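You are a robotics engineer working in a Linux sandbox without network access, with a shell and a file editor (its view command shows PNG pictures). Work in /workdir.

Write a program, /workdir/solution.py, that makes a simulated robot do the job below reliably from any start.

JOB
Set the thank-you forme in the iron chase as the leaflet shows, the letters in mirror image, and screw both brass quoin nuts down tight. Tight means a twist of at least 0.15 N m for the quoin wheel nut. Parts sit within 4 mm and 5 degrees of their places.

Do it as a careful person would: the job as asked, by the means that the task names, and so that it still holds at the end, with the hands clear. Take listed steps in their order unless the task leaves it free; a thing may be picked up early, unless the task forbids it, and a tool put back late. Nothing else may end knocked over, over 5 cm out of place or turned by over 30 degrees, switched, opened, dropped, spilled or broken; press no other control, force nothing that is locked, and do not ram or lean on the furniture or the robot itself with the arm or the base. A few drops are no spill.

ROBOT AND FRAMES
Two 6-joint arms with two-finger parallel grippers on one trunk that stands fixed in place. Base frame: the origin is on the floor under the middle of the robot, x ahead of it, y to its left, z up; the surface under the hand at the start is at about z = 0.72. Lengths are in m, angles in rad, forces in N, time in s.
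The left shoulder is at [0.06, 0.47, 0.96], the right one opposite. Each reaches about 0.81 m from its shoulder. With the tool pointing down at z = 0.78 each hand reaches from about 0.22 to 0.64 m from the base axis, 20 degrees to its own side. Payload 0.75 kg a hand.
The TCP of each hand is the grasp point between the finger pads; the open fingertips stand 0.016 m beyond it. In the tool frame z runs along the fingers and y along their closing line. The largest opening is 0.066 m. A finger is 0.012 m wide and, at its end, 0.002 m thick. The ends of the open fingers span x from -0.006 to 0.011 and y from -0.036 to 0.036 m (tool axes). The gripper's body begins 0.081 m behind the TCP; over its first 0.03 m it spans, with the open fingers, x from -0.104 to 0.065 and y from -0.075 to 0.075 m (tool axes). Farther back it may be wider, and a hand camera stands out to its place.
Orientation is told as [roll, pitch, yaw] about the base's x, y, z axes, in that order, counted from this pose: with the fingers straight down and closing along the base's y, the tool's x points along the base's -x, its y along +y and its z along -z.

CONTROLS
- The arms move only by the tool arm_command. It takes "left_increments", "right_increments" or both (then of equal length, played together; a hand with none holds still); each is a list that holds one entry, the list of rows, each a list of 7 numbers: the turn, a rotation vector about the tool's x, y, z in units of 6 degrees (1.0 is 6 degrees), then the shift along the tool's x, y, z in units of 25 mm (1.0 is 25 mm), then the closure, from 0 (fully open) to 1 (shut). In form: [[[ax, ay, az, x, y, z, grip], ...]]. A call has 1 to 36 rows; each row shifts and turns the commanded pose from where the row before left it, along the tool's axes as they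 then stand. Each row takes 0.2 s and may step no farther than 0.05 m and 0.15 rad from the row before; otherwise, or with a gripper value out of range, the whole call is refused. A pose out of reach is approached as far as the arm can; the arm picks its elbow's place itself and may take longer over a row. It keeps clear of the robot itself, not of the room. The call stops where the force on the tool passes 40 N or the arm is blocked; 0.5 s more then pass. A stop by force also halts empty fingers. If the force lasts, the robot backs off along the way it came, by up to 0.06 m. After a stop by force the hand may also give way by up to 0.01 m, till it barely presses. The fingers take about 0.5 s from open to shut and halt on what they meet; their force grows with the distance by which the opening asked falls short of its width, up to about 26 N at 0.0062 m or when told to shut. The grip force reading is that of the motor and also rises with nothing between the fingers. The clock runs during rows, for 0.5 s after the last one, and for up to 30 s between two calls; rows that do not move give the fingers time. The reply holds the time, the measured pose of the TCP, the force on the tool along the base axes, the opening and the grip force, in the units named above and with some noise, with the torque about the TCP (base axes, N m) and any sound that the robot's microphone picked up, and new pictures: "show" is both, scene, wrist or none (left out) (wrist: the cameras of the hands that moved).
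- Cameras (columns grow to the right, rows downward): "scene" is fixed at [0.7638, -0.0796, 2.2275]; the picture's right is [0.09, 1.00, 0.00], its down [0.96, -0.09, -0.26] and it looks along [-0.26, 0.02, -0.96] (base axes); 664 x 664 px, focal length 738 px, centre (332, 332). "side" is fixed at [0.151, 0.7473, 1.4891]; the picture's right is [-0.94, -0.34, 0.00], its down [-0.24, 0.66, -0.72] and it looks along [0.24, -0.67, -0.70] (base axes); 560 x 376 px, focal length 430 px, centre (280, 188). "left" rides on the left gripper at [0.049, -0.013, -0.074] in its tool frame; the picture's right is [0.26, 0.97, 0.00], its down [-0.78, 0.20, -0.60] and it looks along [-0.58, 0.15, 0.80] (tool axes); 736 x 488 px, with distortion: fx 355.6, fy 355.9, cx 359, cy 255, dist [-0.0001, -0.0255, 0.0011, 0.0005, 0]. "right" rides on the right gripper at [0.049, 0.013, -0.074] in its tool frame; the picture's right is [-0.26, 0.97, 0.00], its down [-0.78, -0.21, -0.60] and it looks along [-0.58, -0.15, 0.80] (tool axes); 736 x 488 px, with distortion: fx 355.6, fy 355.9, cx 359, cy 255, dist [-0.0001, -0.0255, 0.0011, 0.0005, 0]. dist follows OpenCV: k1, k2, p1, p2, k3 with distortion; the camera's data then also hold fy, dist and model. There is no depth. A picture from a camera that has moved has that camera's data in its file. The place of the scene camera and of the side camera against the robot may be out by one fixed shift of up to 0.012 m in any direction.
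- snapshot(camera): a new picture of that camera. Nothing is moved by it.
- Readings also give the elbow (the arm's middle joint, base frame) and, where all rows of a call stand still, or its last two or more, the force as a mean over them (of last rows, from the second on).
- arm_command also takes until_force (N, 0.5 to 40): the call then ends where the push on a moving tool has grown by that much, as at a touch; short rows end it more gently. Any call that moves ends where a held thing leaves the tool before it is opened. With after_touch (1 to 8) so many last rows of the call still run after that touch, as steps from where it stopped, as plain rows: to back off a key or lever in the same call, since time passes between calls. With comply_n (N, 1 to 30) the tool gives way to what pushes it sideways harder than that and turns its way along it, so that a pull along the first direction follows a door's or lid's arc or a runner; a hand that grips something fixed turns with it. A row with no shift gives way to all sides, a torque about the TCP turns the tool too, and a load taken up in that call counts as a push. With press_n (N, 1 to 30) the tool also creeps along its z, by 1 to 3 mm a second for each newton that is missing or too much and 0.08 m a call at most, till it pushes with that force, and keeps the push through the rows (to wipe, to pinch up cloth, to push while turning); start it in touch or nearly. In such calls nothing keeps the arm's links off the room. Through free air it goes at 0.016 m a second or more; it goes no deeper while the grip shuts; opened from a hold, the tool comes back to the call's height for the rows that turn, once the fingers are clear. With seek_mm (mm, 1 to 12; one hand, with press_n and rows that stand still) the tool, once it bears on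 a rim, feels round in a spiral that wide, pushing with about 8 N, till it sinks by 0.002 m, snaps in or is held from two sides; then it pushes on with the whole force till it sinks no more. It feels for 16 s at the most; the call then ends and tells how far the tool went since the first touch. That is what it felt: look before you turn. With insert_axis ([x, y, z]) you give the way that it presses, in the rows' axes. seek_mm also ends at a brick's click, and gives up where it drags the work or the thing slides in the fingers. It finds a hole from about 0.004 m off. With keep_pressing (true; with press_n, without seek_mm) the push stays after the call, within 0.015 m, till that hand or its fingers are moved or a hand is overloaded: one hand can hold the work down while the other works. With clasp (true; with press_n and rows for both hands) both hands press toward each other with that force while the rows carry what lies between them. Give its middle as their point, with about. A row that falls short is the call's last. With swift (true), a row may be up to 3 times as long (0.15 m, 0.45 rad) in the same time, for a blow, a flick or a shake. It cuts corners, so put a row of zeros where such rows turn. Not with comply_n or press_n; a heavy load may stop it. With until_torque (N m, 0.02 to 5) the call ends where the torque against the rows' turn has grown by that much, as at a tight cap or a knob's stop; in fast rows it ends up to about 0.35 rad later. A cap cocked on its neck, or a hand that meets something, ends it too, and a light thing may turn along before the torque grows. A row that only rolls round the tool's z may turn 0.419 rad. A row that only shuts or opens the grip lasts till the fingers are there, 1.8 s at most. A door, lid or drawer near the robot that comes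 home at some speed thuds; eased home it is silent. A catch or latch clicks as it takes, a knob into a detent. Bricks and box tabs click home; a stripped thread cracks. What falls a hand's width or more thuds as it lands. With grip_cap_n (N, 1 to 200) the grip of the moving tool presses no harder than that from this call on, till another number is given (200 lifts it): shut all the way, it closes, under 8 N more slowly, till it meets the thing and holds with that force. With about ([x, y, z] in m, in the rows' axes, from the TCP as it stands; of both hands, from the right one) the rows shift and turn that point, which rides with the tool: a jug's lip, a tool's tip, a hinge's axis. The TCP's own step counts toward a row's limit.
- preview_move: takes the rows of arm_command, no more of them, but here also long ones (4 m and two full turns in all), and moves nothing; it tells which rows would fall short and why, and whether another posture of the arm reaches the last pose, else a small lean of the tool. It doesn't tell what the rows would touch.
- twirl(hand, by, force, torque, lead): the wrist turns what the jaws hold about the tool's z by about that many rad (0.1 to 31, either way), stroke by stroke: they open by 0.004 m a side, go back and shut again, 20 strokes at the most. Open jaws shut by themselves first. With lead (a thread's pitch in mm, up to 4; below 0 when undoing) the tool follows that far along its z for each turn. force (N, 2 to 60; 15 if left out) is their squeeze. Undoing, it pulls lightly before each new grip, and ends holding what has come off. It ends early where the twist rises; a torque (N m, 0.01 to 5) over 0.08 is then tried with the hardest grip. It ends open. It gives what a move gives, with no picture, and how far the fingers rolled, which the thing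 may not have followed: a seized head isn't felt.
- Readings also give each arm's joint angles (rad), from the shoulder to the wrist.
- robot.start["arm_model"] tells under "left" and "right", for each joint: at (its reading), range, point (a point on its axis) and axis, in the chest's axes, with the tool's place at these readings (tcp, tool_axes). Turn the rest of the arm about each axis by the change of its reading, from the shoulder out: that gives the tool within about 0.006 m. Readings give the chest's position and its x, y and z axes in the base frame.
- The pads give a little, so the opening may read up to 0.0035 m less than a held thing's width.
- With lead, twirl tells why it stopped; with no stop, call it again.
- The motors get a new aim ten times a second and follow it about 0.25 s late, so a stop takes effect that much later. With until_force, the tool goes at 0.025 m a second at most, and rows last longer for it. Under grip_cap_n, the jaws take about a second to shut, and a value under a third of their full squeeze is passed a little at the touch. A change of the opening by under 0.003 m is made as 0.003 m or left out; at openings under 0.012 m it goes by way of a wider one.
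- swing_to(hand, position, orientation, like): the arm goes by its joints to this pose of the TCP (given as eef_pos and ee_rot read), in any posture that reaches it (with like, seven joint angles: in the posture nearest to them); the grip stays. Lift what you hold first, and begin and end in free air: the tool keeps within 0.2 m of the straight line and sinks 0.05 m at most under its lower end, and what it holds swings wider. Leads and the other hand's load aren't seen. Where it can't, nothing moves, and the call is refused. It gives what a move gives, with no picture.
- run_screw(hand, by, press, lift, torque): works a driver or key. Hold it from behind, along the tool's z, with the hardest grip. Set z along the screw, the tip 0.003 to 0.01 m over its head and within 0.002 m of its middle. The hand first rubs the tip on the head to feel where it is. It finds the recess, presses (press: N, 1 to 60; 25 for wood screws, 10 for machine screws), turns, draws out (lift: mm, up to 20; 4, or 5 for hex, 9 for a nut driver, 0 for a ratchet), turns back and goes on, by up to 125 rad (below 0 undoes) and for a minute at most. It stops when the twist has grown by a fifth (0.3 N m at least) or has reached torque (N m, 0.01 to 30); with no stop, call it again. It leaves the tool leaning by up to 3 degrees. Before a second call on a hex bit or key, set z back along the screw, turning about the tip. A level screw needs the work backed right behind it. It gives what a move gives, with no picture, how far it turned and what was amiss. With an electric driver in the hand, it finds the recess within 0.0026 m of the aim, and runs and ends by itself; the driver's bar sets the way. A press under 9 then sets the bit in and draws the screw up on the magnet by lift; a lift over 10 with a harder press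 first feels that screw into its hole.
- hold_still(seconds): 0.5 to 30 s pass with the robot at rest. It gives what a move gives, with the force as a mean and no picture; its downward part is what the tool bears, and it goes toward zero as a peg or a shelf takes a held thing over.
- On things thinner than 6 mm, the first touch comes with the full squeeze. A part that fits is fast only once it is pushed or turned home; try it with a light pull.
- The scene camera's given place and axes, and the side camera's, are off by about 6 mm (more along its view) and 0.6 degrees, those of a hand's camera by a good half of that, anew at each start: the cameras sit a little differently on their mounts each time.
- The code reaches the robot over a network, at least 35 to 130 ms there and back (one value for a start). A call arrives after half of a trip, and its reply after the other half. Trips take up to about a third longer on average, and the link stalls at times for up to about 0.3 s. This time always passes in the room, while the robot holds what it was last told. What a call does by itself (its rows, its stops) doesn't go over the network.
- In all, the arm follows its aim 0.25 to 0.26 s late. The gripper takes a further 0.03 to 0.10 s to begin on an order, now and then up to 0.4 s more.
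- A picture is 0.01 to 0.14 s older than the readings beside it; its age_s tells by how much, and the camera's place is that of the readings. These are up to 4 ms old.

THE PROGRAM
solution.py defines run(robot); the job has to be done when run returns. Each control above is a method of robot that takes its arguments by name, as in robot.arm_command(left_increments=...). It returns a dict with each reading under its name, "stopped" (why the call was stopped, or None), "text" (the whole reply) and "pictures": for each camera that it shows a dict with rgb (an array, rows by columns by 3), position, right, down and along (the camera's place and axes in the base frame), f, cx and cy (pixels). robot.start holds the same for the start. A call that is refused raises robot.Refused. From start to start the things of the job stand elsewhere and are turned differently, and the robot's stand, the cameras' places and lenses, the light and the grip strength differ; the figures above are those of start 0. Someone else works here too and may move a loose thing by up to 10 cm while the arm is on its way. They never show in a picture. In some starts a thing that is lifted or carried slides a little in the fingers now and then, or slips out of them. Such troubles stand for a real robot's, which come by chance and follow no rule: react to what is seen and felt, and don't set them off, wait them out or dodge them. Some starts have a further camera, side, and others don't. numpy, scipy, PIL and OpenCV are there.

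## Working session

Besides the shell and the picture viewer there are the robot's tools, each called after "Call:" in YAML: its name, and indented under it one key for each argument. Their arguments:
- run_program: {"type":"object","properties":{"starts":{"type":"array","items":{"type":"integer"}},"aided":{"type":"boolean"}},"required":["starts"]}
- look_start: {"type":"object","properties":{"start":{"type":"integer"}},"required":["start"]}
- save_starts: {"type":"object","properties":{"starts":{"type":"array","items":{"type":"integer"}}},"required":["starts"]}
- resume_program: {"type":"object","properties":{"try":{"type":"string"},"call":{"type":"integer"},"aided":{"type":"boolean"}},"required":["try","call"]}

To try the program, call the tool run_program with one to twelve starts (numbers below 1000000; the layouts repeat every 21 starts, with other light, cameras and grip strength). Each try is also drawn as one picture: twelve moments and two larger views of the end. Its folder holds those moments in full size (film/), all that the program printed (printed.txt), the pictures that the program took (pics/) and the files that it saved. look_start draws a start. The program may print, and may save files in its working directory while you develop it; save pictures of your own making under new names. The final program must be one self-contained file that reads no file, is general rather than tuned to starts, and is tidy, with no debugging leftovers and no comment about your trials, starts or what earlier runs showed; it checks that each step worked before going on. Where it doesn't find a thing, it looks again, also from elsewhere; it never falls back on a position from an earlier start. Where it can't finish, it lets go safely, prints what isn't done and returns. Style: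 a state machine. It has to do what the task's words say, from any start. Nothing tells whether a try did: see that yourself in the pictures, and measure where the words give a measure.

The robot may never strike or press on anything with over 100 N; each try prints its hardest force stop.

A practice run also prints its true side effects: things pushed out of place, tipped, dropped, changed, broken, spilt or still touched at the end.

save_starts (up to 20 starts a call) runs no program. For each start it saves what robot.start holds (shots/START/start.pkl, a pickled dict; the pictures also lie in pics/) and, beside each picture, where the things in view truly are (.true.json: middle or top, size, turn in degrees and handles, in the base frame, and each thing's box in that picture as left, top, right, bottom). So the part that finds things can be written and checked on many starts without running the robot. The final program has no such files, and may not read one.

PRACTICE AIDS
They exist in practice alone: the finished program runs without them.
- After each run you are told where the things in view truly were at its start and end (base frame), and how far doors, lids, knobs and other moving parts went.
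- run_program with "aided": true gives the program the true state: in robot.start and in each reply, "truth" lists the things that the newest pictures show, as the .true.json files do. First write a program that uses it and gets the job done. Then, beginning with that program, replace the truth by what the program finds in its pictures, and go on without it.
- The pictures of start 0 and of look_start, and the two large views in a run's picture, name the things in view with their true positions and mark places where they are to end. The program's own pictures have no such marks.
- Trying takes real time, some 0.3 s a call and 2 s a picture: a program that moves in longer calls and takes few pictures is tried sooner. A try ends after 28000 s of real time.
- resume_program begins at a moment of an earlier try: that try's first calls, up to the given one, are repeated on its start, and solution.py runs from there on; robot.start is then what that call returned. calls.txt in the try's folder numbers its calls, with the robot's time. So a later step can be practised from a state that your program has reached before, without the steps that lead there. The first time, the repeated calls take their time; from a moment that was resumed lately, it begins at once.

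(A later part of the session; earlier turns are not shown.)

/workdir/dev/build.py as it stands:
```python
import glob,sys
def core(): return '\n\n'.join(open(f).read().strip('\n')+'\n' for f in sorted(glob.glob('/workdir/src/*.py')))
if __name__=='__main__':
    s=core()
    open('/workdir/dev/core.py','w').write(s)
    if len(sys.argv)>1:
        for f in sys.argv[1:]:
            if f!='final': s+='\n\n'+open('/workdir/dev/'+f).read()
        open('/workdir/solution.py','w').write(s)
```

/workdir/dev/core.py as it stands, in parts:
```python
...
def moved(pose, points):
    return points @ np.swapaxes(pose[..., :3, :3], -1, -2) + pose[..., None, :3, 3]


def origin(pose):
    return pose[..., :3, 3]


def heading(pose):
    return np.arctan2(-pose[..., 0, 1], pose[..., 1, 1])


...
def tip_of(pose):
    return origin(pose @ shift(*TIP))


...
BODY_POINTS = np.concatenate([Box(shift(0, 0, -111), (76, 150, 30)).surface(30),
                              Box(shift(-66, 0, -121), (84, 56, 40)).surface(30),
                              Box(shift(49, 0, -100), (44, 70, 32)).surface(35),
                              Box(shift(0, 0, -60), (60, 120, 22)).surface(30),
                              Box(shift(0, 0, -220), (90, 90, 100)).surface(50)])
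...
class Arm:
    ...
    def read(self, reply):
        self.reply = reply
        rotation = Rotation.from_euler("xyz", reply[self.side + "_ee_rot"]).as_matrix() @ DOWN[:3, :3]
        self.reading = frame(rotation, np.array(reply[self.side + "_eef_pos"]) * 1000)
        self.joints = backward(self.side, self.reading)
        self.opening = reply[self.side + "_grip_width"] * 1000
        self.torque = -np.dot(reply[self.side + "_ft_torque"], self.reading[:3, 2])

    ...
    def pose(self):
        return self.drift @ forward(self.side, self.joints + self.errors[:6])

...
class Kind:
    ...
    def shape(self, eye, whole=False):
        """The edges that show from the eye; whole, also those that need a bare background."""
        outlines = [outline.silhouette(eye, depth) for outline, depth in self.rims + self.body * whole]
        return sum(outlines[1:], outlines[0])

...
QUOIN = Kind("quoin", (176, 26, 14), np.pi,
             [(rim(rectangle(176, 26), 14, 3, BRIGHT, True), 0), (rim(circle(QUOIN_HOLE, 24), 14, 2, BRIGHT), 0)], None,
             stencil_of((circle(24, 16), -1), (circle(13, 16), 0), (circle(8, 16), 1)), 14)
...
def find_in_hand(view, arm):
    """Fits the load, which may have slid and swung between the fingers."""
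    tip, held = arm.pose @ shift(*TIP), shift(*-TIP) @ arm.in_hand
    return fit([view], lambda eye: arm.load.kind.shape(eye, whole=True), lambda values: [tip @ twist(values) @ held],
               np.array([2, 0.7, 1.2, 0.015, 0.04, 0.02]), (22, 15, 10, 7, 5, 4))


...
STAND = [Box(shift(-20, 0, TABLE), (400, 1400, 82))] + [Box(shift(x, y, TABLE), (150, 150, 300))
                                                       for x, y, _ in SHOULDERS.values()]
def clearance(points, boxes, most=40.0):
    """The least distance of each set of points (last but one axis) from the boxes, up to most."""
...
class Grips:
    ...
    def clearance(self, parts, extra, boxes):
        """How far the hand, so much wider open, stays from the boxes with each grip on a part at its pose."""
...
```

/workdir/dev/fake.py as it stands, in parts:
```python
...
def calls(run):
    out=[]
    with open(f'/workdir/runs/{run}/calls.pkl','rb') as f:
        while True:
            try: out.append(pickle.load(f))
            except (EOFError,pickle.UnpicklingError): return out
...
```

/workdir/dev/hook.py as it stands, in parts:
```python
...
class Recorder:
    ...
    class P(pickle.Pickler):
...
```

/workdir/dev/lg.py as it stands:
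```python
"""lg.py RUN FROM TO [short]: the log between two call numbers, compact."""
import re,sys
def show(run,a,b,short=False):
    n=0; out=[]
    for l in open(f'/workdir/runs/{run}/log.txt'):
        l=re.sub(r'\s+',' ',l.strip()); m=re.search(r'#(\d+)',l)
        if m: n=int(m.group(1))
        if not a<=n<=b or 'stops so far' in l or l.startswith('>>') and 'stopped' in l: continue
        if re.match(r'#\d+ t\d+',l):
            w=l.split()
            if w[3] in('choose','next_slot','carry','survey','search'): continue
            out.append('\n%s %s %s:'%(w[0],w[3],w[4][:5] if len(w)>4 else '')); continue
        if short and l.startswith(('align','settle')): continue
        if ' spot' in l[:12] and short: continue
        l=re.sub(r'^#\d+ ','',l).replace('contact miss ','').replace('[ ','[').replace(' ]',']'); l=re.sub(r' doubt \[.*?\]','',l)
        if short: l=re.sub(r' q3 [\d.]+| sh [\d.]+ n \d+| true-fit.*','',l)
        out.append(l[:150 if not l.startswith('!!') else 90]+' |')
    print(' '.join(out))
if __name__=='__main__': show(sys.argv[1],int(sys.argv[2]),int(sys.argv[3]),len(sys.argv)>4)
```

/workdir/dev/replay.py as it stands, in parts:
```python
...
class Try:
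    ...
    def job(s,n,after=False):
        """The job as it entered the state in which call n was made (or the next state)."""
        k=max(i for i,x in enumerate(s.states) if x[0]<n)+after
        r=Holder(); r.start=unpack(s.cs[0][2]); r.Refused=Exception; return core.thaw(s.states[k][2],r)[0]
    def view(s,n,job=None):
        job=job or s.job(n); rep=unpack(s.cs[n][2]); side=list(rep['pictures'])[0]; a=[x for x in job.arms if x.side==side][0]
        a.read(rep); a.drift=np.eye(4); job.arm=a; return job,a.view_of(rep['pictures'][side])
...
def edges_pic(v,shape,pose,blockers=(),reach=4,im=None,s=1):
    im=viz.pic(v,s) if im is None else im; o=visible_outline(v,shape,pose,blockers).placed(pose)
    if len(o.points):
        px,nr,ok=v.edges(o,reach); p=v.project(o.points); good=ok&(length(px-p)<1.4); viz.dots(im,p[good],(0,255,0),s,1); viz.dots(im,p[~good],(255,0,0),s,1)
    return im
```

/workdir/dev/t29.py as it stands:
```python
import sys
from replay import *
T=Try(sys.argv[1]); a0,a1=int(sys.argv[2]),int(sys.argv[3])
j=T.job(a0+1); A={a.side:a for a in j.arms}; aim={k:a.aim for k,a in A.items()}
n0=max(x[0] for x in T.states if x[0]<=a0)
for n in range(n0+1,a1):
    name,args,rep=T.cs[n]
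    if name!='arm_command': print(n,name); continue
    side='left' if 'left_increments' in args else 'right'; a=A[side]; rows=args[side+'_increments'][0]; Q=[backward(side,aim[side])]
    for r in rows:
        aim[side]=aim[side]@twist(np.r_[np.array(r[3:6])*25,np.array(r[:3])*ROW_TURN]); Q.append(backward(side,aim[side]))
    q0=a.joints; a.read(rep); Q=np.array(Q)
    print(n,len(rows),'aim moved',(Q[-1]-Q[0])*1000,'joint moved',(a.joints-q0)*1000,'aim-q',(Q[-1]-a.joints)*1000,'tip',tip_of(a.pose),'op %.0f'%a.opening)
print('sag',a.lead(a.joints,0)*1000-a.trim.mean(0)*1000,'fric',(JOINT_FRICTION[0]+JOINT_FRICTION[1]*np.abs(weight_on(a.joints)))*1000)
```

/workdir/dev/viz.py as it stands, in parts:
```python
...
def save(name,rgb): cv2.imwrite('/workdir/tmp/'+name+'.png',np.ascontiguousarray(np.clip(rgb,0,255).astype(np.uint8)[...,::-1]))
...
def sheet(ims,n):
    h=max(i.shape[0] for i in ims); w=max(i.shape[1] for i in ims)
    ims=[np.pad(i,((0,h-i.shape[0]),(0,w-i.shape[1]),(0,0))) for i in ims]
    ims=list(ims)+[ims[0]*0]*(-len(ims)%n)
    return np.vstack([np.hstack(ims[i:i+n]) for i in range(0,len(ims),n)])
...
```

View /workdir/tmp/drift.png

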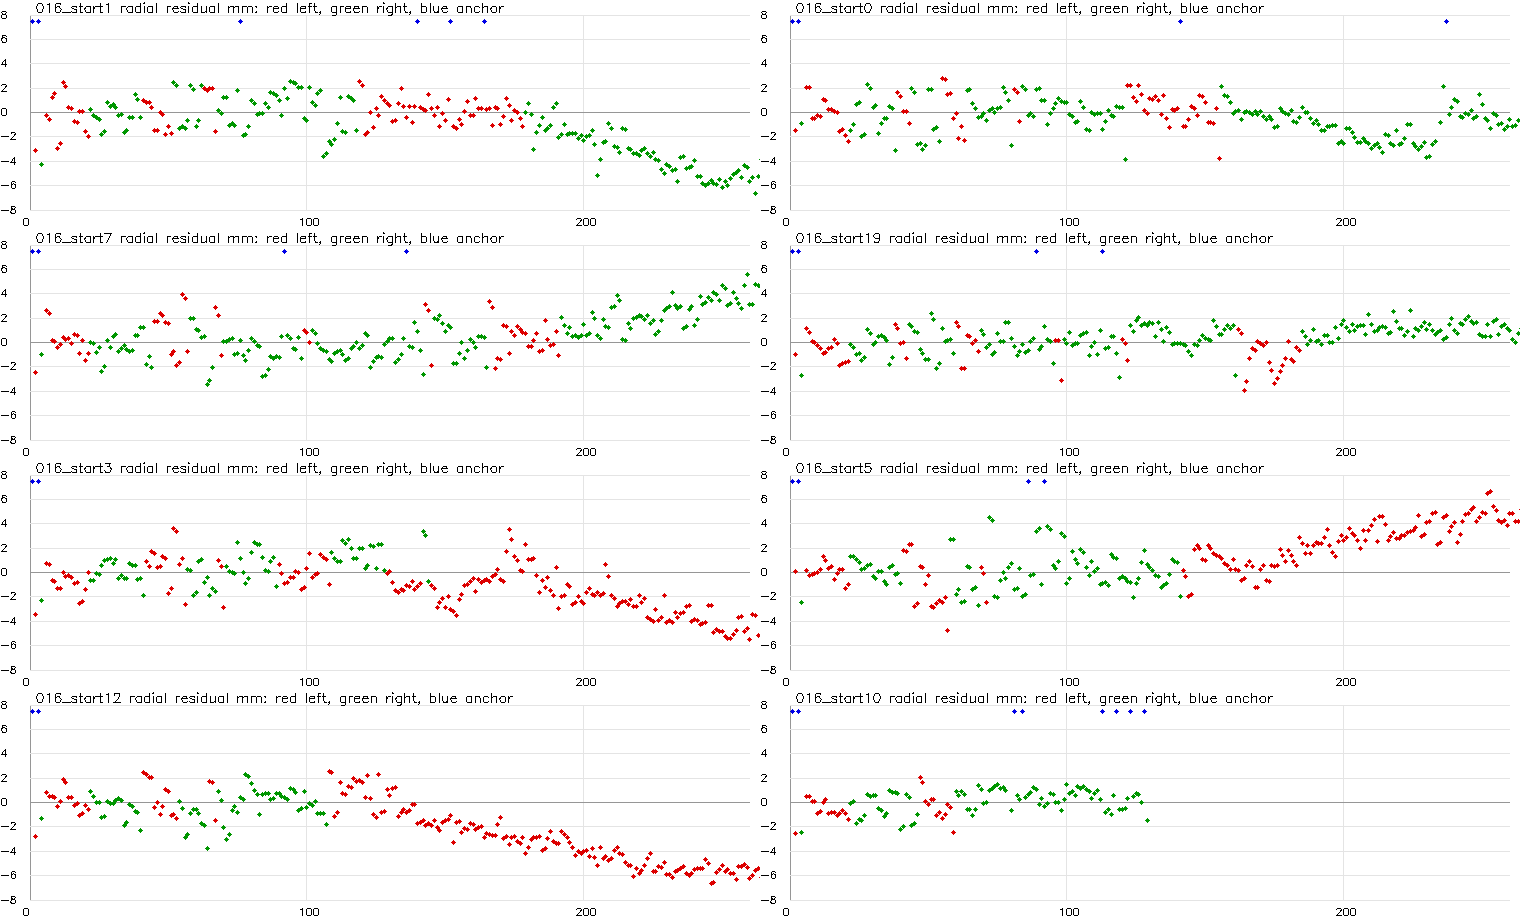

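```bash
cd /workdir/dev; F='s/  */ /g; s/\[ /[/g'; python t29.py 016_start1 129 137 | sed "$F";  python t29.py 016_start1 141 149 | sed "$F"; python lg.py 016_start7 72 165 | cut -c1-700; 
```

```text
130 1 aim moved [0. 0. 0. 0. 0. 0.] joint moved [0.1 0.5 -1.6 -0.1 1.1 0.3] aim-q [-0.4 -4.8 -14.6 -0.7 -3.4 2.9] tip [407.4 -64.4 781.3] op 23
131 5 aim moved [5.8 44.2 9.9 0.3 -56.1 -12.1] joint moved [-0.3 53.2 -4.8 -3.5 -40.5 -5.9] aim-q [5.6 -13.8 0.2 3.1 -18.9 -3.3] tip [405.7 -64.8 751.2] op 23
132 2 aim moved [0.9 -37.3 8.9 1.1 -1.8 -0.7] joint moved [0.5 -4.7 10.2 -0.3 -9.4 1.7] aim-q [6. -46.4 -1.1 4.5 -11.3 -5.7] tip [405.7 -64.7 751.2] op 23
133 2 aim moved [0.8 -1.6 -9. 0.9 -1.2 -1.2] joint moved [0.4 -2.6 6. -0.9 -6.3 -1.5] aim-q [6.3 -45.4 -16.1 6.3 -6.2 -5.4] tip [405.7 -64.7 751.1] op 23
134 2 aim moved [0.6 -0.8 -8.8 1.1 11. -0.8] joint moved [-0.3 -10.4 4.7 4.6 -2.2 -6.8] aim-q [7.2 -35.8 -29.6 2.9 7. 0.7] tip [406.8 -65.5 756.4] op 23
135 5 aim moved [0.6 51.8 -2. -0.5 -23.8 1.3] joint moved [4.5 18.1 -17.7 -1.1 -15. 4.7] aim-q [3.4 -2.1 -13.8 3.5 -1.7 -2.7] tip [411.1 -68.2 751.8] op 23
136 2 aim moved [-5.7 2.7 19.2 2.3 9.2 -3.8] joint moved [0. -3.8 9. 1.9 -8.1 0. ] aim-q [-2.4 4.4 -3.7 4. 15.6 -6.5] tip [411.1 -68. 751.6] op 23
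sag [0. -24.2 -8.3 1.1 -2.2 0. ] fric [2.2 18.1 8.2 2.5 3.5 2.8]
142 1 aim moved [-0. -0. 0. 0. -0. -0.] joint moved [-1.1 0.2 -1.8 1.6 4.9 -0.7] aim-q [0.1 -37.7 -11.3 3. -0.8 -3.9] tip [405.5 -62.1 778.7] op 23
143 5 aim moved [1.4 59.8 42.9 21.7 -99.1 -27.6] joint moved [-3.3 30.1 41.4 20.1 -97.5 -34.3] aim-q [4.7 -8. -9.7 4.7 -2.4 2.8] tip [405.8 -64.7 751.5] op 23
144 2 aim moved [3. -34.1 -15.8 0.4 12. 7.6] joint moved [0.1 -1.5 -2.2 1.9 4.8 4.3] aim-q [7.7 -40.6 -23.3 3.2 4.8 6.1] tip [406.2 -64.4 753. ] op 23
145 2 aim moved [0.6 16.6 -1.5 -2.2 -5. 0.6] joint moved [5.6 0.7 -13.1 -3.4 3. 9.3] aim-q [2.7 -24.7 -11.7 4.4 -3.2 -2.6] tip [410.4 -65.5 756.8] op 23
146 2 aim moved [-6.6 -16.8 15.5 2.1 -5.3 -6.4] joint moved [0.2 -2.2 9.3 4.1 -10.3 -1.6] aim-q [-4.1 -39.3 -5.6 2.4 1.8 -7.3] tip [410.8 -65. 755.7] op 23
147 5 aim moved [-1.2 47.9 -14.1 -0. -11.6 -5.4] joint moved [0. 11.2 -6.9 0.2 -12.7 -6.6] aim-q [-5.3 -2.7 -12.8 2.2 2.9 -6.2] tip [411.7 -67.2 751.8] op 23
148 2 aim moved [-0. 2.7 13. 2.3 6.3 -0.7] joint moved [-0.7 1.8 -3.6 2.4 3.2 -2.7] aim-q [-4.7 -1.7 3.8 2. 6. -4.1] tip [411.8 -67.3 751.8] op 23
sag [0. -24.1 -8.3 1.3 -2.3 0. ] fric [2.2 18. 8.2 2.5 3.5 2.8]
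spot quo:0.98 nar:0.87 nar:0.80 | 
#73 grasp quoin: plan right tilt 19 tip [1.4 0. 8.1] w 26 gap [0. 0.] 403.9 -58.4 734.5 90.8d | near quoin sh 1.00 n 116 moved [-0.6 0.2 -0.1 -0. 0. -0.] | settle 2.7 -> 2.1 in 3 | [0.3 0.4 -1.] F [-15.6 -4.1 3.9] tq -0.00 op 38.1 q3 0.79 | settle 1.1 -> 1.1 in 0 | in hand sh 0.75 n 79 [-0.3 -0. 0.8 -0.2 0.1 0.4] open 25.5 | 
#84 seat_quoin quoin: in hand sh 0.99 n 100 [1.5 0.8 -2.8 -0.2 0.8 0.5] open 25.5 | align [-0.1 -0.5 0.] | settle 3.6 -> 0.8 in 2 | [-0.4 -1.1 6.] F [-6.3 -10.1 18.1] tq -0.14 op 25.5 q3 1.47 | [-0.4 -1.2 7.5] F [-8.2 -10.7 17.3] tq -0.07 op 25.5 q3 1.47 | !! #90 seat_quoin: the quoin does not go over its stud | 
#90 recover quoin: delivery staged 279.0 40.0 720.0 112.5d | 
#93 stage quoin: in hand sh 1.00 n 104 [-1.2 -0.6 2.1 -0.2 -0.8 -0.5] open 25.5 | [1.2 -0.8 1.5] F [-5. -9.5 5.9] tq -0.12 op 25.5 q3 1.33 | 
#97 inspect quoin: spot quo:0.98 hea:0.80 hea:0.80 nut:0.39 | 
#100 grasp quoin: plan right tilt 0 tip [0. 0. 6.5] w 26 gap [0. 0.] 403.9 -58.4 734.5 90.8d | near quoin sh 1.00 n 122 moved [-0.4 0.9 0.3 -0. -0. 0.] | settle 2.2 -> 2.2 in 0 | [0.5 -1.6 -1.4] F [-5.5 -11.9 3.2] tq 0.04 op 38.1 q3 1.04 | settle 2.2 -> 1.4 in 1 | in hand sh 0.89 n 95 [0.6 0.1 -1.1 0.1 0.3 0.1] open 25.5 | 
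#110 seat_quoin quoin: in hand sh 0.92 n 98 [0. 0. -0.1 -0.1 0.1 0.] open 25.5 | align [0. 0. 0.] | settle 3.3 -> 1.1 in 1 | [1. 1.1 4.2] F [0.7 0.5 10.2] tq -0.01 op 25.5 q3 1.15 | [0.6 0.9 0.1] F [1.1 0.9 2.7] tq -0.06 op 25.5 q3 1.15 | [-0.3 -0. 0.3] F [-1.7 -1.3 2.9] tq -0.02 op 25.5 q3 1.15 | 
#118 check_quoin quoin: align [-0.3 -0.6 0.1] | near quoin sh 0.99 n 108 moved [-0.7 -0.1 0.2 -0. -0. 0.1] | 
#120 inspect quoin: spot quo:0.91 reg:0.87 nar:0.64 | 
#122 grasp quoin: plan right tilt 0 tip [0. 0. 6.5] w 26 gap [0. 0.] 480.5 -158.9 734.5 0.8d | near quoin sh 0.97 n 119 moved [-0.1 0.1 -0. -0. 0. 0.1] true-fit [-2.1 -4.3] z0.0 -0.9d | settle 0.7 -> 0.7 in 0 | [-0.1 -0.1 -0.1] F [-3.7 -1.9 3.4] tq -0.05 op 38.1 q3 1.71 | settle 0.2 -> 0.2 in 0 | in hand sh 0.89 n 93 [-0.2 0.1 0. 0.1 0.3 0.1] open 25.5 true-fit [-2.3 -4.7] z-0.1 -0.9d | 
#130 seat_quoin quoin: in hand sh 0.74 n 76 [1.9 -0. -2.9 0. 1.2 -0.4] open 25.5 true-fit [1.8 -4.9] z-3.3 -1.4d | align [0. 0. 0.] | settle 1.5 -> 1.5 in 0 | [1.1 0.5 7.8] F [-1.8 -2.2 14.] tq 0.02 op 25.5 q3 1.26 | [0.8 0.3 8.8] F [-13.2 -10.3 14.8] tq -0.01 op 25.5 q3 1.26 | !! #134 seat_quoin: the quoin does not go over its stud | 
#134 recover quoin: delivery staged 263.0 40.0 720.0 -67.5d | 
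#137 stage quoin: in hand sh 0.98 n 103 [-1.1 0.1 3.8 -0.3 1.2 0.4] open 25.5 true-fit [1.9 -3.1] z-2.4 -1.0d | [1.1 -1. 1.4] F [-4.6 -12.7 4.5] tq -0.01 op 25.5 q3 1.04 | 
#141 inspect quoin: spot quo:0.98 hea:0.77 hea:0.76 nut:0.69 | 
#144 grasp quoin: plan right tilt 0 tip [0. 0. 6.5] w 26 gap [0. 0.] 480.5 -158.9 734.5 0.8d | near quoin sh 1.00 n 121 moved [-0.5 1.1 0.2 -0. -0. -0.1] true-fit [1.5 -2.6] z-0.2 -1.3d | settle 1.5 -> 1.5 in 0 | [-0.1 -0.8 0.5] F [-3.8 -7.8 3.8] tq 0.03 op 38.1 q3 1.10 | settle 0.9 -> 0.9 in 0 | in hand sh 0.89 n 95 [0.4 0.1 -0.6 0.1 0.2 0.3] open 25.5 true-fit [1.5 -1.9] z-1.8 -1.3d | 
#153 seat_quoin quoin: in hand sh 0.84 n 88 [1.6 0. -2.8 0.1 1.3 -0.3] open 25.5 true-fit [0.5 -4.3] z-3.1 -0.9d | align [0. 0. 0.] | settle 2.6 -> 0.9 in 1 | [-0.6 -0.2 6.6] F [-4.1 -2.7 14.] tq 0.04 op 25.5 q3 1.26 | [-1.4 -0.1 -0.6] F [-2.5 -2.2 1.7] tq -0.03 op 25.5 q3 1.26 | [-1.1 -0.3 2.6] F [-1.5 -0.3 11.4] tq -0.08 op 25.5 q3 1.26 | [-0.6 0.1 4.] F [-14.9 -10.8 11.3] tq -0.04 op 25.5 q3 1.25 | 
#162 check_quoin quoin: align [0.2 0. 0.1] | near quoin sh 1.00 n 108 moved [-0.7 0.1 0. -0. 0. 0.1] true-fit [-0.8 -4.3] z-0.0 -0.9d | 
#164 inspect nut:
```

```bash
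cd /workdir/dev; python lg.py 016_start5 70 105 | cut -c1-600; echo; python lg.py 016_start19 70 135 | grep -v inspect| cut -c1-600; echo; python lg.py 016_start10 66 115 | cut -c1-500
```

```text
#70 inspect quoin: spot quo:0.97 quo:0.90 nar:0.84 nar:0.40 | 
#73 grasp quoin: plan right tilt 13 tip [0.9 0. 7.6] w 26 gap [0. 0.] 404.5 38.6 734.5 89.8d | near quoin sh 1.00 n 119 moved [-0.7 -0.1 -0. -0. 0. 0.] true-fit [0. -0.4] z0.0 0.2d | settle 1.6 -> 1.6 in 0 | [-1.1 0.8 -1.4] F [-5.3 -2. 3.5] tq 0.08 op 38.0 q3 1.81 | settle 1.9 -> 1.9 in 0 | in hand sh 0.99 n 106 [-0.9 0.1 0.4 -0.1 -0.2 0.] open 25.7 true-fit [-0.7 -0.2] z-0.6 0.3d | delivery staged 231.0 60.0 720.0 90.0d | 
#81 stage quoin: in hand sh 0.99 n 106 [0. 0. -0.1 -0. 0. -0.] open 25.7 true-fit [-0.2 0.3] z-1.3 -0.4d | [-0.3 2.4 23.1] F [-3.9 -14.2 11.3] tq 0.22 op 25.7 q3 1.29 | [0.1 1.3 24.1] F [2.9 5.6 5.9] tq -0.12 op 25.7 q3 1.29 | !! #84 stage: something lies on the spot | 
#84 recover quoin: delivery staged 231.0 -200.0 720.0 90.0d | 
#87 stage quoin: in hand sh 1.00 n 107 [0. -0. 0. 0.1 0.1 -0.] open 25.7 true-fit [-0.7 1.2] z-1.7 -0.1d | [0.4 -0.4 24.1] F [-3. -3. 2.9] tq 0.04 op 25.7 q3 2.37 | [1.8 -0. 27.7] F [0.1 -0.6 2.3] tq 0.07 op 25.7 q3 2.37 | !! #90 stage: something lies on the spot | 
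#90 recover quoin: delivery staged 343.0 -200.0 720.0 135.0d | 
#93 stage quoin: in hand sh 0.99 n 106 [-0. -0. 0.1 0. -0.1 -0.] open 25.7 true-fit [-0.1 0.3] z-0.6 0.1d | [-0.1 -0.2 1.2] F [-5. -3.6 2.8] tq 0.08 op 25.7 q3 1.92 | 
#97 inspect quoin: spot quo:1.00 quo:0.88 reg:0.79 | 
#99 grasp quoin: plan right tilt 13 tip [0.9 0. 7.6] w 26 gap [0. 0.] 404.5 38.6 734.5 89.8d | near quoin sh 1.00 n 119 moved [-0.5 0.1 0.1 -0. 0. -0.] true-fit [0.3 -0.3] z-0.1 -0.2d | settle 1.3 -> 1.3 in 0 | [-0.4 -0.4 0.3] F [-4. -4.7 3.6] tq -0.04 op 37.7 q3 1.93 | settle 0.6 -> 0.6 in 0 |


#72 grasp quoin: plan right tilt 13 tip [0.9 0. 7.6] w 26 gap [0. 0.] 451.2 -13.0 734.5 89.6d | near quoin sh 1.00 n 118 moved [1.1 0.1 0.2 -0. 0. 0.] true-fit [4.5 0.] z-0.2 0.5d | settle 0.6 -> 0.6 in 0 | [1.3 -0.4 0.4] F [-0.1 -1.1 2.1] tq 0.08 op 38.0 q3 2.44 | settle 1.4 -> 1.4 in 0 | in hand sh 0.97 n 100 [-1.6 -0. 0.5 -0.1 -0.1 -0.1] open 25.6 true-fit [4.8 0.2] z-0.5 0.4d | 
#80 seat_quoin quoin: in hand sh 0.98 n 98 [1. 0.6 -1.7 -0.2 0.5 0.4] open 25.6 true-fit [4.1 2.5] z-1.6 0.9d | align [0.2 0.2 0.3] | settle 3.0 -> 2.5 in 3 | [-0.1 0.7 5.6] F [-9.8 -9.7 12.4] tq -0.04 op 25.6 q3 0.92 | [-0. 0.8 7.] F [-13. -13.9 10.9] tq 0.01 op 25.6 q3 0.92 | !! #87 seat_quoin: the quoin does not go over its stud | 
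#87 recover quoin: delivery staged 279.0 0.0 720.0 -45.0d | 
#90 stage quoin: in hand sh 0.96 n 99 [-0.8 -0.5 1.4 -0.2 -0. -0.2] open 25.6 true-fit [3.7 -0.5] z-0.5 0.8d | [-0.1 -0.6 0.] F [-3.3 -9.9 4.] tq -0.05 op 25.6 q3 1.17 | 
#97 grasp quoin: plan right tilt 13 tip [0.9 0. 7.6] w 26 gap [0. 0.] 451.2 -13.0 734.5 89.6d | near quoin sh 1.00 n 115 moved [-3.6 2.3 0.1 -0. -0. -0.] true-fit [3.9 -0.5] z-0.1 0.3d | settle 1.8 -> 1.8 in 0 | [-0.4 -0.8 -1.2] F [-4.1 -11.1 4.3] tq -0.00 op 37.6 q3 1.18 | settle 1.5 -> 1.5 in 0 | in hand sh 0.92 n 96 [0.4 0. 0.7 -0.3 -0.3 -0.2] open 25.6 true-fit [3.5 -0.3] z0.5 0.1d | 
#106 seat_quoin quoin: in hand sh 0.96 n 97 [1.3 0.8 -2.1 -0.3 0.8 0.5] open 25.6 true-fit [5.2 2.6] z-1.7 0.9d | align [0.3 0.4 0.2] | settle 5.2 -> 0.6 in 1 | [2. 2.5 7.3] F [-2.9 -4.4 6.9] tq 0.02 op 25.6 q3 0.91 | [2.5 3. 8.8] F [-9.5 -10.5 10.8] tq 0.00 op 25.6 q3 0.91 | !! #111 seat_quoin: the quoin does not go over its stud | 
#111 recover quoin: delivery staged 279.0 0.0 720.0 -45.0d | 
#114 stage quoin: in hand sh 0.90 n 94 [-1.2 -0.7 1.9 -0.3 -0.7 -0.4] open 25.6 true-fit [4. -1.3] z-0.6 0.5d | [-0.6 -0.6 0.3] F [-5. -11.1 2.5] tq 0.01 op 25.6 q3 1.16 | 
#121 grasp quoin: plan right tilt 13 tip [0.9 0. 7.6] w 26 gap [0. 0.] 451.2 -13.0 734.5 89.6d | near quoin sh 1.00 n 115 moved [-3.7 2.1 -0. -0. -0. -0.] true-fit [3.5 -0.3] z0.0 0.2d | settle 1.6 -> 1.6 in 0 | [1.6 -0.7 1.] F [-3.3 -9.3 3.5] tq -0.02 op 37.6 q3 1.19 | settle 2.0 -> 2.0 in 0 | in hand sh 0.92 n 94 [0.3 0. 0.7 -0.1 -0.3 -0.] open 25.6 true-fit [3.6 -0.3] z0.2 0.1d | 
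#130 seat_quoin quoin: in hand sh 0.96 n 96 [1.1 0.7 -1.8 -0.3 0.7 0.5] open 25.6 true-fit [4.9 2.6] z-1.8 1.1d | align [0.2 0.4 0.3] | settle 3.3 -> 1.9 in 3 |

spot nar:0.77 wid:0.56 | 
#67 review quoin: align [0.9 0.7 0.3] | 
#69 inspect quoin: spot quo:1.00 quo:0.79 | 
#71 grasp quoin: plan right tilt 25 tip [1.9 0. 8.6] w 26 gap [0. 0.] 453.5 -110.7 734.5 90.0d | near quoin sh 0.60 n 70 moved [3.2 6.2 0.1 -0. -0. 0.6] | settle 1.3 -> 1.3 in 0 | [-0.2 -1. -0.8] F [-16. -3. 4.8] tq -0.01 op 37.9 q3 0.82 | settle 1.3 -> 1.3 in 0 | in hand sh 0.30 n 30 [-0.8 1.5 0.8 0.3 3.6 1.] open 25.3 | !! #79 carry: stopped in row 9 (right hand): the held thing left the tool; the commanded p | 
#79 recover quoin: !! #81 recover: the quoin is not where it was | 
#81 recover quoin: 
#84 inspect quoin: spot quo:1.00 | 
#86 grasp quoin: plan right tilt 0 tip [0. 0. 6.5] w 26 gap [0. 0.] 453.5 -110.7 734.5 90.0d | near quoin sh 1.00 n 122 moved [-0.5 -0.2 -0.1 0. -0. -0.1] true-fit [-0. -2.3] z0.1 -0.4d | settle 3.7 -> 2.2 in 1 | [-0.1 0.9 -0.1] F [-8.1 1. 3.4] tq -0.04 op 37.9 q3 0.90 | settle 0.9 -> 0.9 in 0 | in hand sh 0.81 n 87 [0.4 -0. 0.6 -0.2 0.4 0.1] open 25.3 true-fit [0.5 -1.6] z0.0 0.5d | 
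#96 seat_quoin quoin: in hand sh 0.86 n 91 [-0.1 0. -0.1 0.4 0.1 -0.1] open 25.3 true-fit [1.3 -1.] z-0.2 -0.1d | align [0. 0. 0.] | settle 1.8 -> 0.7 in 2 | [0.2 0.4 0.1] F [0.6 -0.1 2.2] tq -0.05 op 25.3 q3 1.20 | [0.3 0. 0.1] F [-1.5 -2.3 2.3] tq -0.02 op 25.3 q3 1.20 | 
#104 check_quoin quoin: align [0.2 0.1 -0.1] | near quoin sh 0.98 n 108 moved [-0.7 -0.3 0.2 0. 0. 0.5] true-fit [1.2 -1.6] z-0.2 -0.5d | spot quo:0.80 wid:0.67 | 
#108 inspect quoin: spot quo:0.88 | 
#110 grasp quoin: !! #110 grasp: no way to take it | 
#110 recover quoin: 
#113 inspect quoin: spot quo:0.87 | 
#115 grasp quoin: !! #115 grasp: no way to take it | 
#115 recover quoin:
```

```bash
cd /workdir/dev; python build.py >/dev/null; cat > t33.py <<'EOF'
import sys
from replay import *
ims=[]
for run,n in [('016_start7',85),('016_start7',131),('016_start19',81),('016_start19',91)]:
    T=Try(run); j,v=T.view(n); a=j.arm; sh=lambda eye:QUOIN.shape(eye,whole=True)
    f=find_in_hand(v,a); print(f.values,f.share)
    im=edges_pic(v,sh,a.pose@a.in_hand,s=2); ims.append(im[150:850,350:1100])
viz.save('q',viz.sheet(ims,2))
EOF
python t33.py
```

```text
[ 1.5  0.8 -2.8 -0.   0.   0. ] 0.9900990099009901
[ 1.9 -0.  -2.9  0.   0.  -0. ] 0.7378640776699029
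[ 1.   0.6 -1.7 -0.   0.   0. ] 0.98
[-0.8 -0.5  1.4 -0.  -0.  -0. ] 0.9611650485436893
```

View /workdir/tmp/q.png

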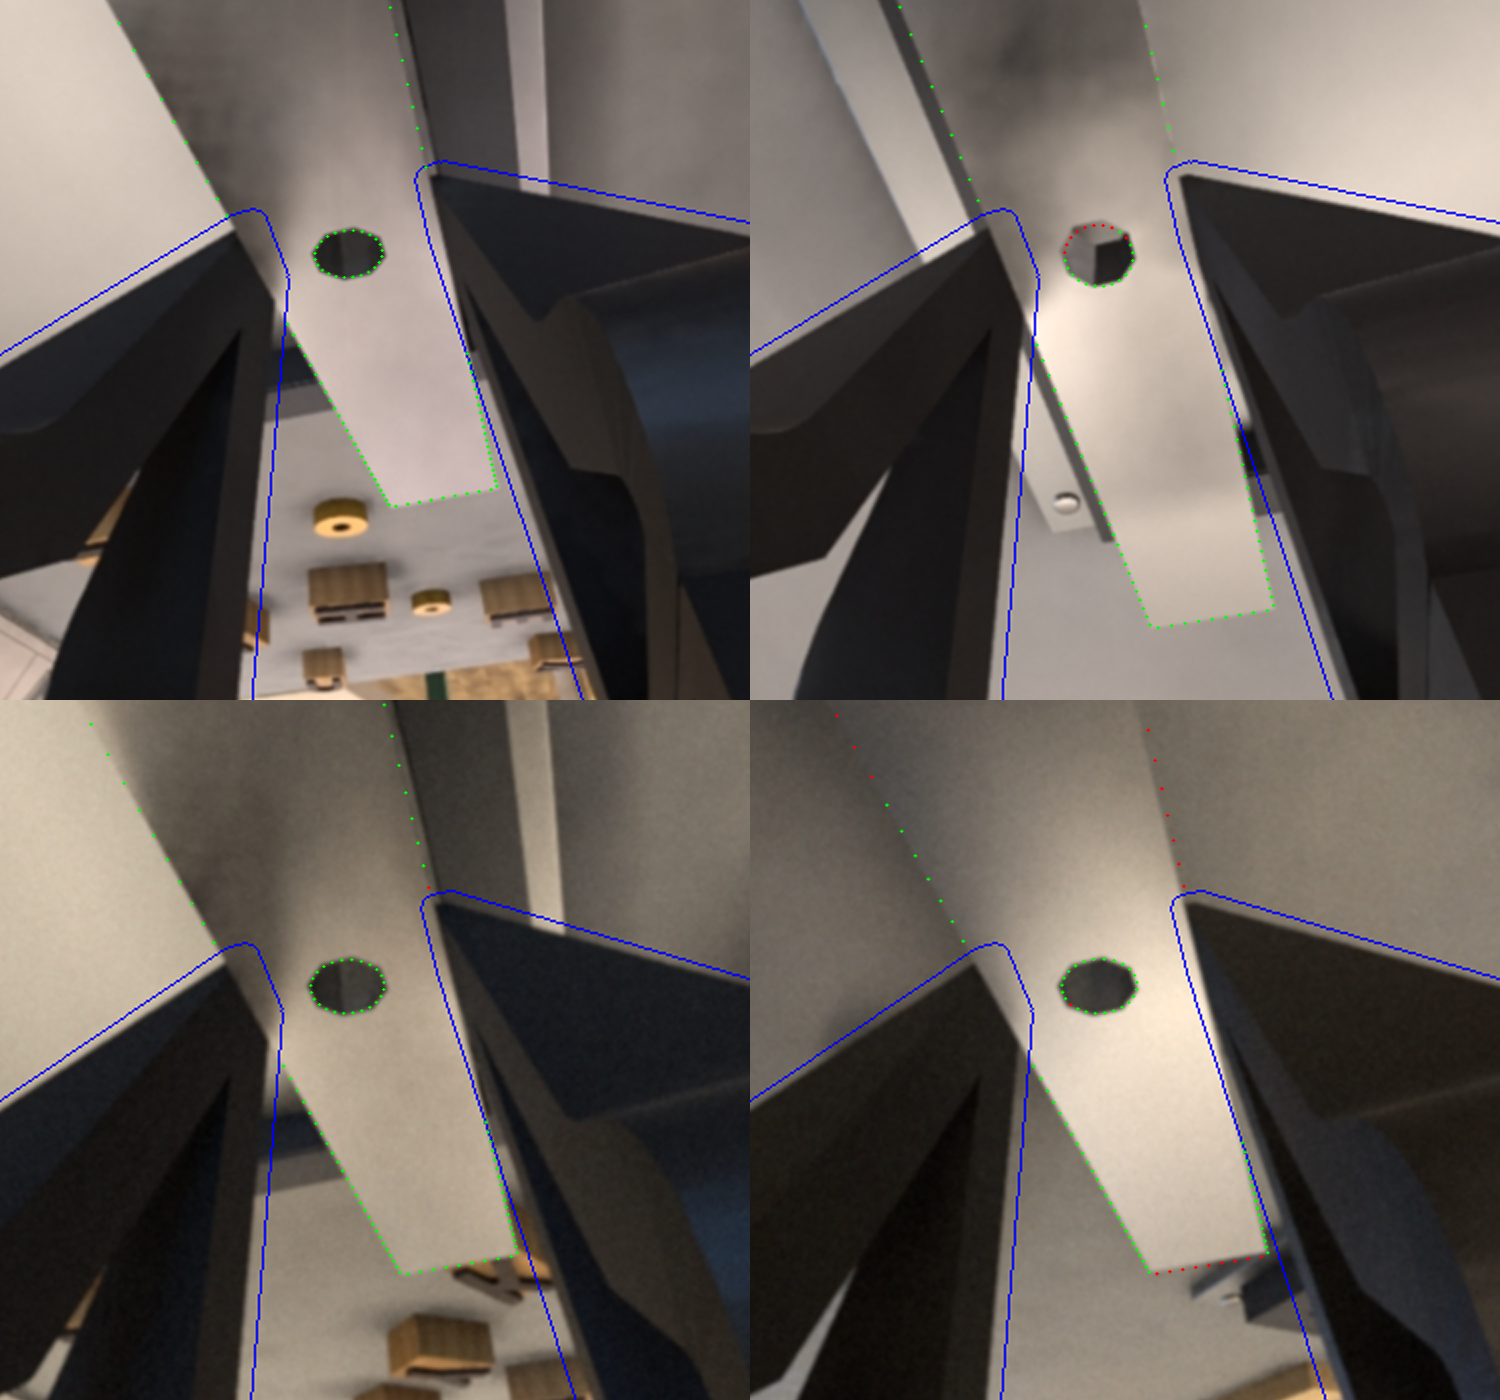

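```bash
cd /workdir/dev; cat > t34.py <<'EOF'
import sys
from replay import *
T=Try('016_start5')
for n in (83,84,89,90):
    j=T.job(n); a=j.arm; a.read(T.cs[n][2]); P=a.pose
    print(n,T.cs[n][2]['text'][:0],'tip',tip_of(P),'yaw %.0f'%np.degrees(heading(P)),'z axis',P[:3,2]*100,'body min x',moved(P,BODY_POINTS)[:,0].min(),'clear body',[clearance(moved(P,BODY_POINTS)[None],[b],200)[0].round() for b in STAND],'joints',a.joints)
j,v=T.view(82); ims=[viz.pic(v)]; j,v=T.view(88); ims.append(viz.pic(v))
T=Try('016_start10'); j,v=T.view(73); ims.append(edges_pic(v,QUOIN.shape,j.thing.pose)); j,v=T.view(71); ims.append(edges_pic(v,QUOIN.shape,T.job(73).thing.pose)); 
j,v=T.view(78); ims.append(viz.pic(v)); j,v=T.view(110); ims.append(edges_pic(v,QUOIN.shape,T.job(111).thing.pose)); print(origin(T.job(111).thing.pose),np.degrees(heading(T.job(111).thing.pose)))
viz.save('q',viz.sheet(ims,2))
EOF
python t34.py; python - <<'EOF'
import pickle,sys
sys.path.insert(0,'/workdir/dev')
from fake import *
cs=calls('016_start5'); print(cs[89][2]['text'][:900])
EOF
```

```text
83  tip [230.8  63.4 749. ] yaw 91 z axis [ -0.2  22.1 -97.5] body min x 155.39274182763722 clear body [np.float64(-6.0), np.float64(200.0), np.float64(200.0)] joints [ 1.2  0.8  1.3  0.1  0.8 -0.4]
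84  tip [231.2  62.3 748.4] yaw 90 z axis [ -0.4  21.9 -97.6] body min x 156.20056614836884 clear body [np.float64(-6.0), np.float64(200.0), np.float64(200.0)] joints [ 1.2  0.8  1.3  0.1  0.8 -0.4]
89  tip [ 231.5 -199.5  750. ] yaw 90 z axis [  0.1  22.6 -97.4] body min x 156.18726302081524 clear body [np.float64(-5.0), np.float64(200.0), np.float64(114.0)] joints [ 0.9  0.3  2.4  0.5  0.3 -1. ]
90  tip [ 232.9 -199.1  752.1] yaw 90 z axis [  0.5  23.  -97.3] body min x 156.8520512044571 clear body [np.float64(-4.0), np.float64(200.0), np.float64(113.0)] joints [ 0.9  0.3  2.4  0.5  0.3 -1.1]
[ 722.3 -201.1  720. ] 18.28523164054683
time_s: 261.2
left_eef_pos: [0.3386, 0.5152, 0.9482]
left_ee_rot: [-0.037, 0.012, 0.279]
left_contact_force: [0.8, -1.2, -0.6]
left_ft_torque: [0.0, 0.01, -0.02]
left_grip_width: 0.066
left_gripper_force: 0.1
left_joint angles: [-0.187, -0.169, 0.0, 2.145, 0.04, 1.175, 0.077]
left_elbow: [0.068, 0.472, 1.2661]
right_eef_pos: [0.232, -0.2013, 0.7675]
right_ee_rot: [0.012, -0.231, 1.525]
right_contact_force: [-3.0, -3.0, 2.9]
right_ft_torque: [-0.2, 0.23, 0.1]
right_grip_width: 0.0257
right_gripper_force: 29.3
right_joint angles: [0.913, 0.298, 0.0, 2.37, 0.459, 0.321, -1.042]
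right_elbow: [0.149, -0.3549, 1.2291]
right hand out of reach, approached as far as the arm can: row 6 (row 6: the arm would meet the robot's body; short by 0.005 m and 0.0 rad)
right joints allow a turn about the tool's z of: [2.094, 0.0]
chest position: [-0.0001, 0.0, 0.9599]
chest axes: [[1.0, 0.0, 0.0], [0.0, 1.0
```

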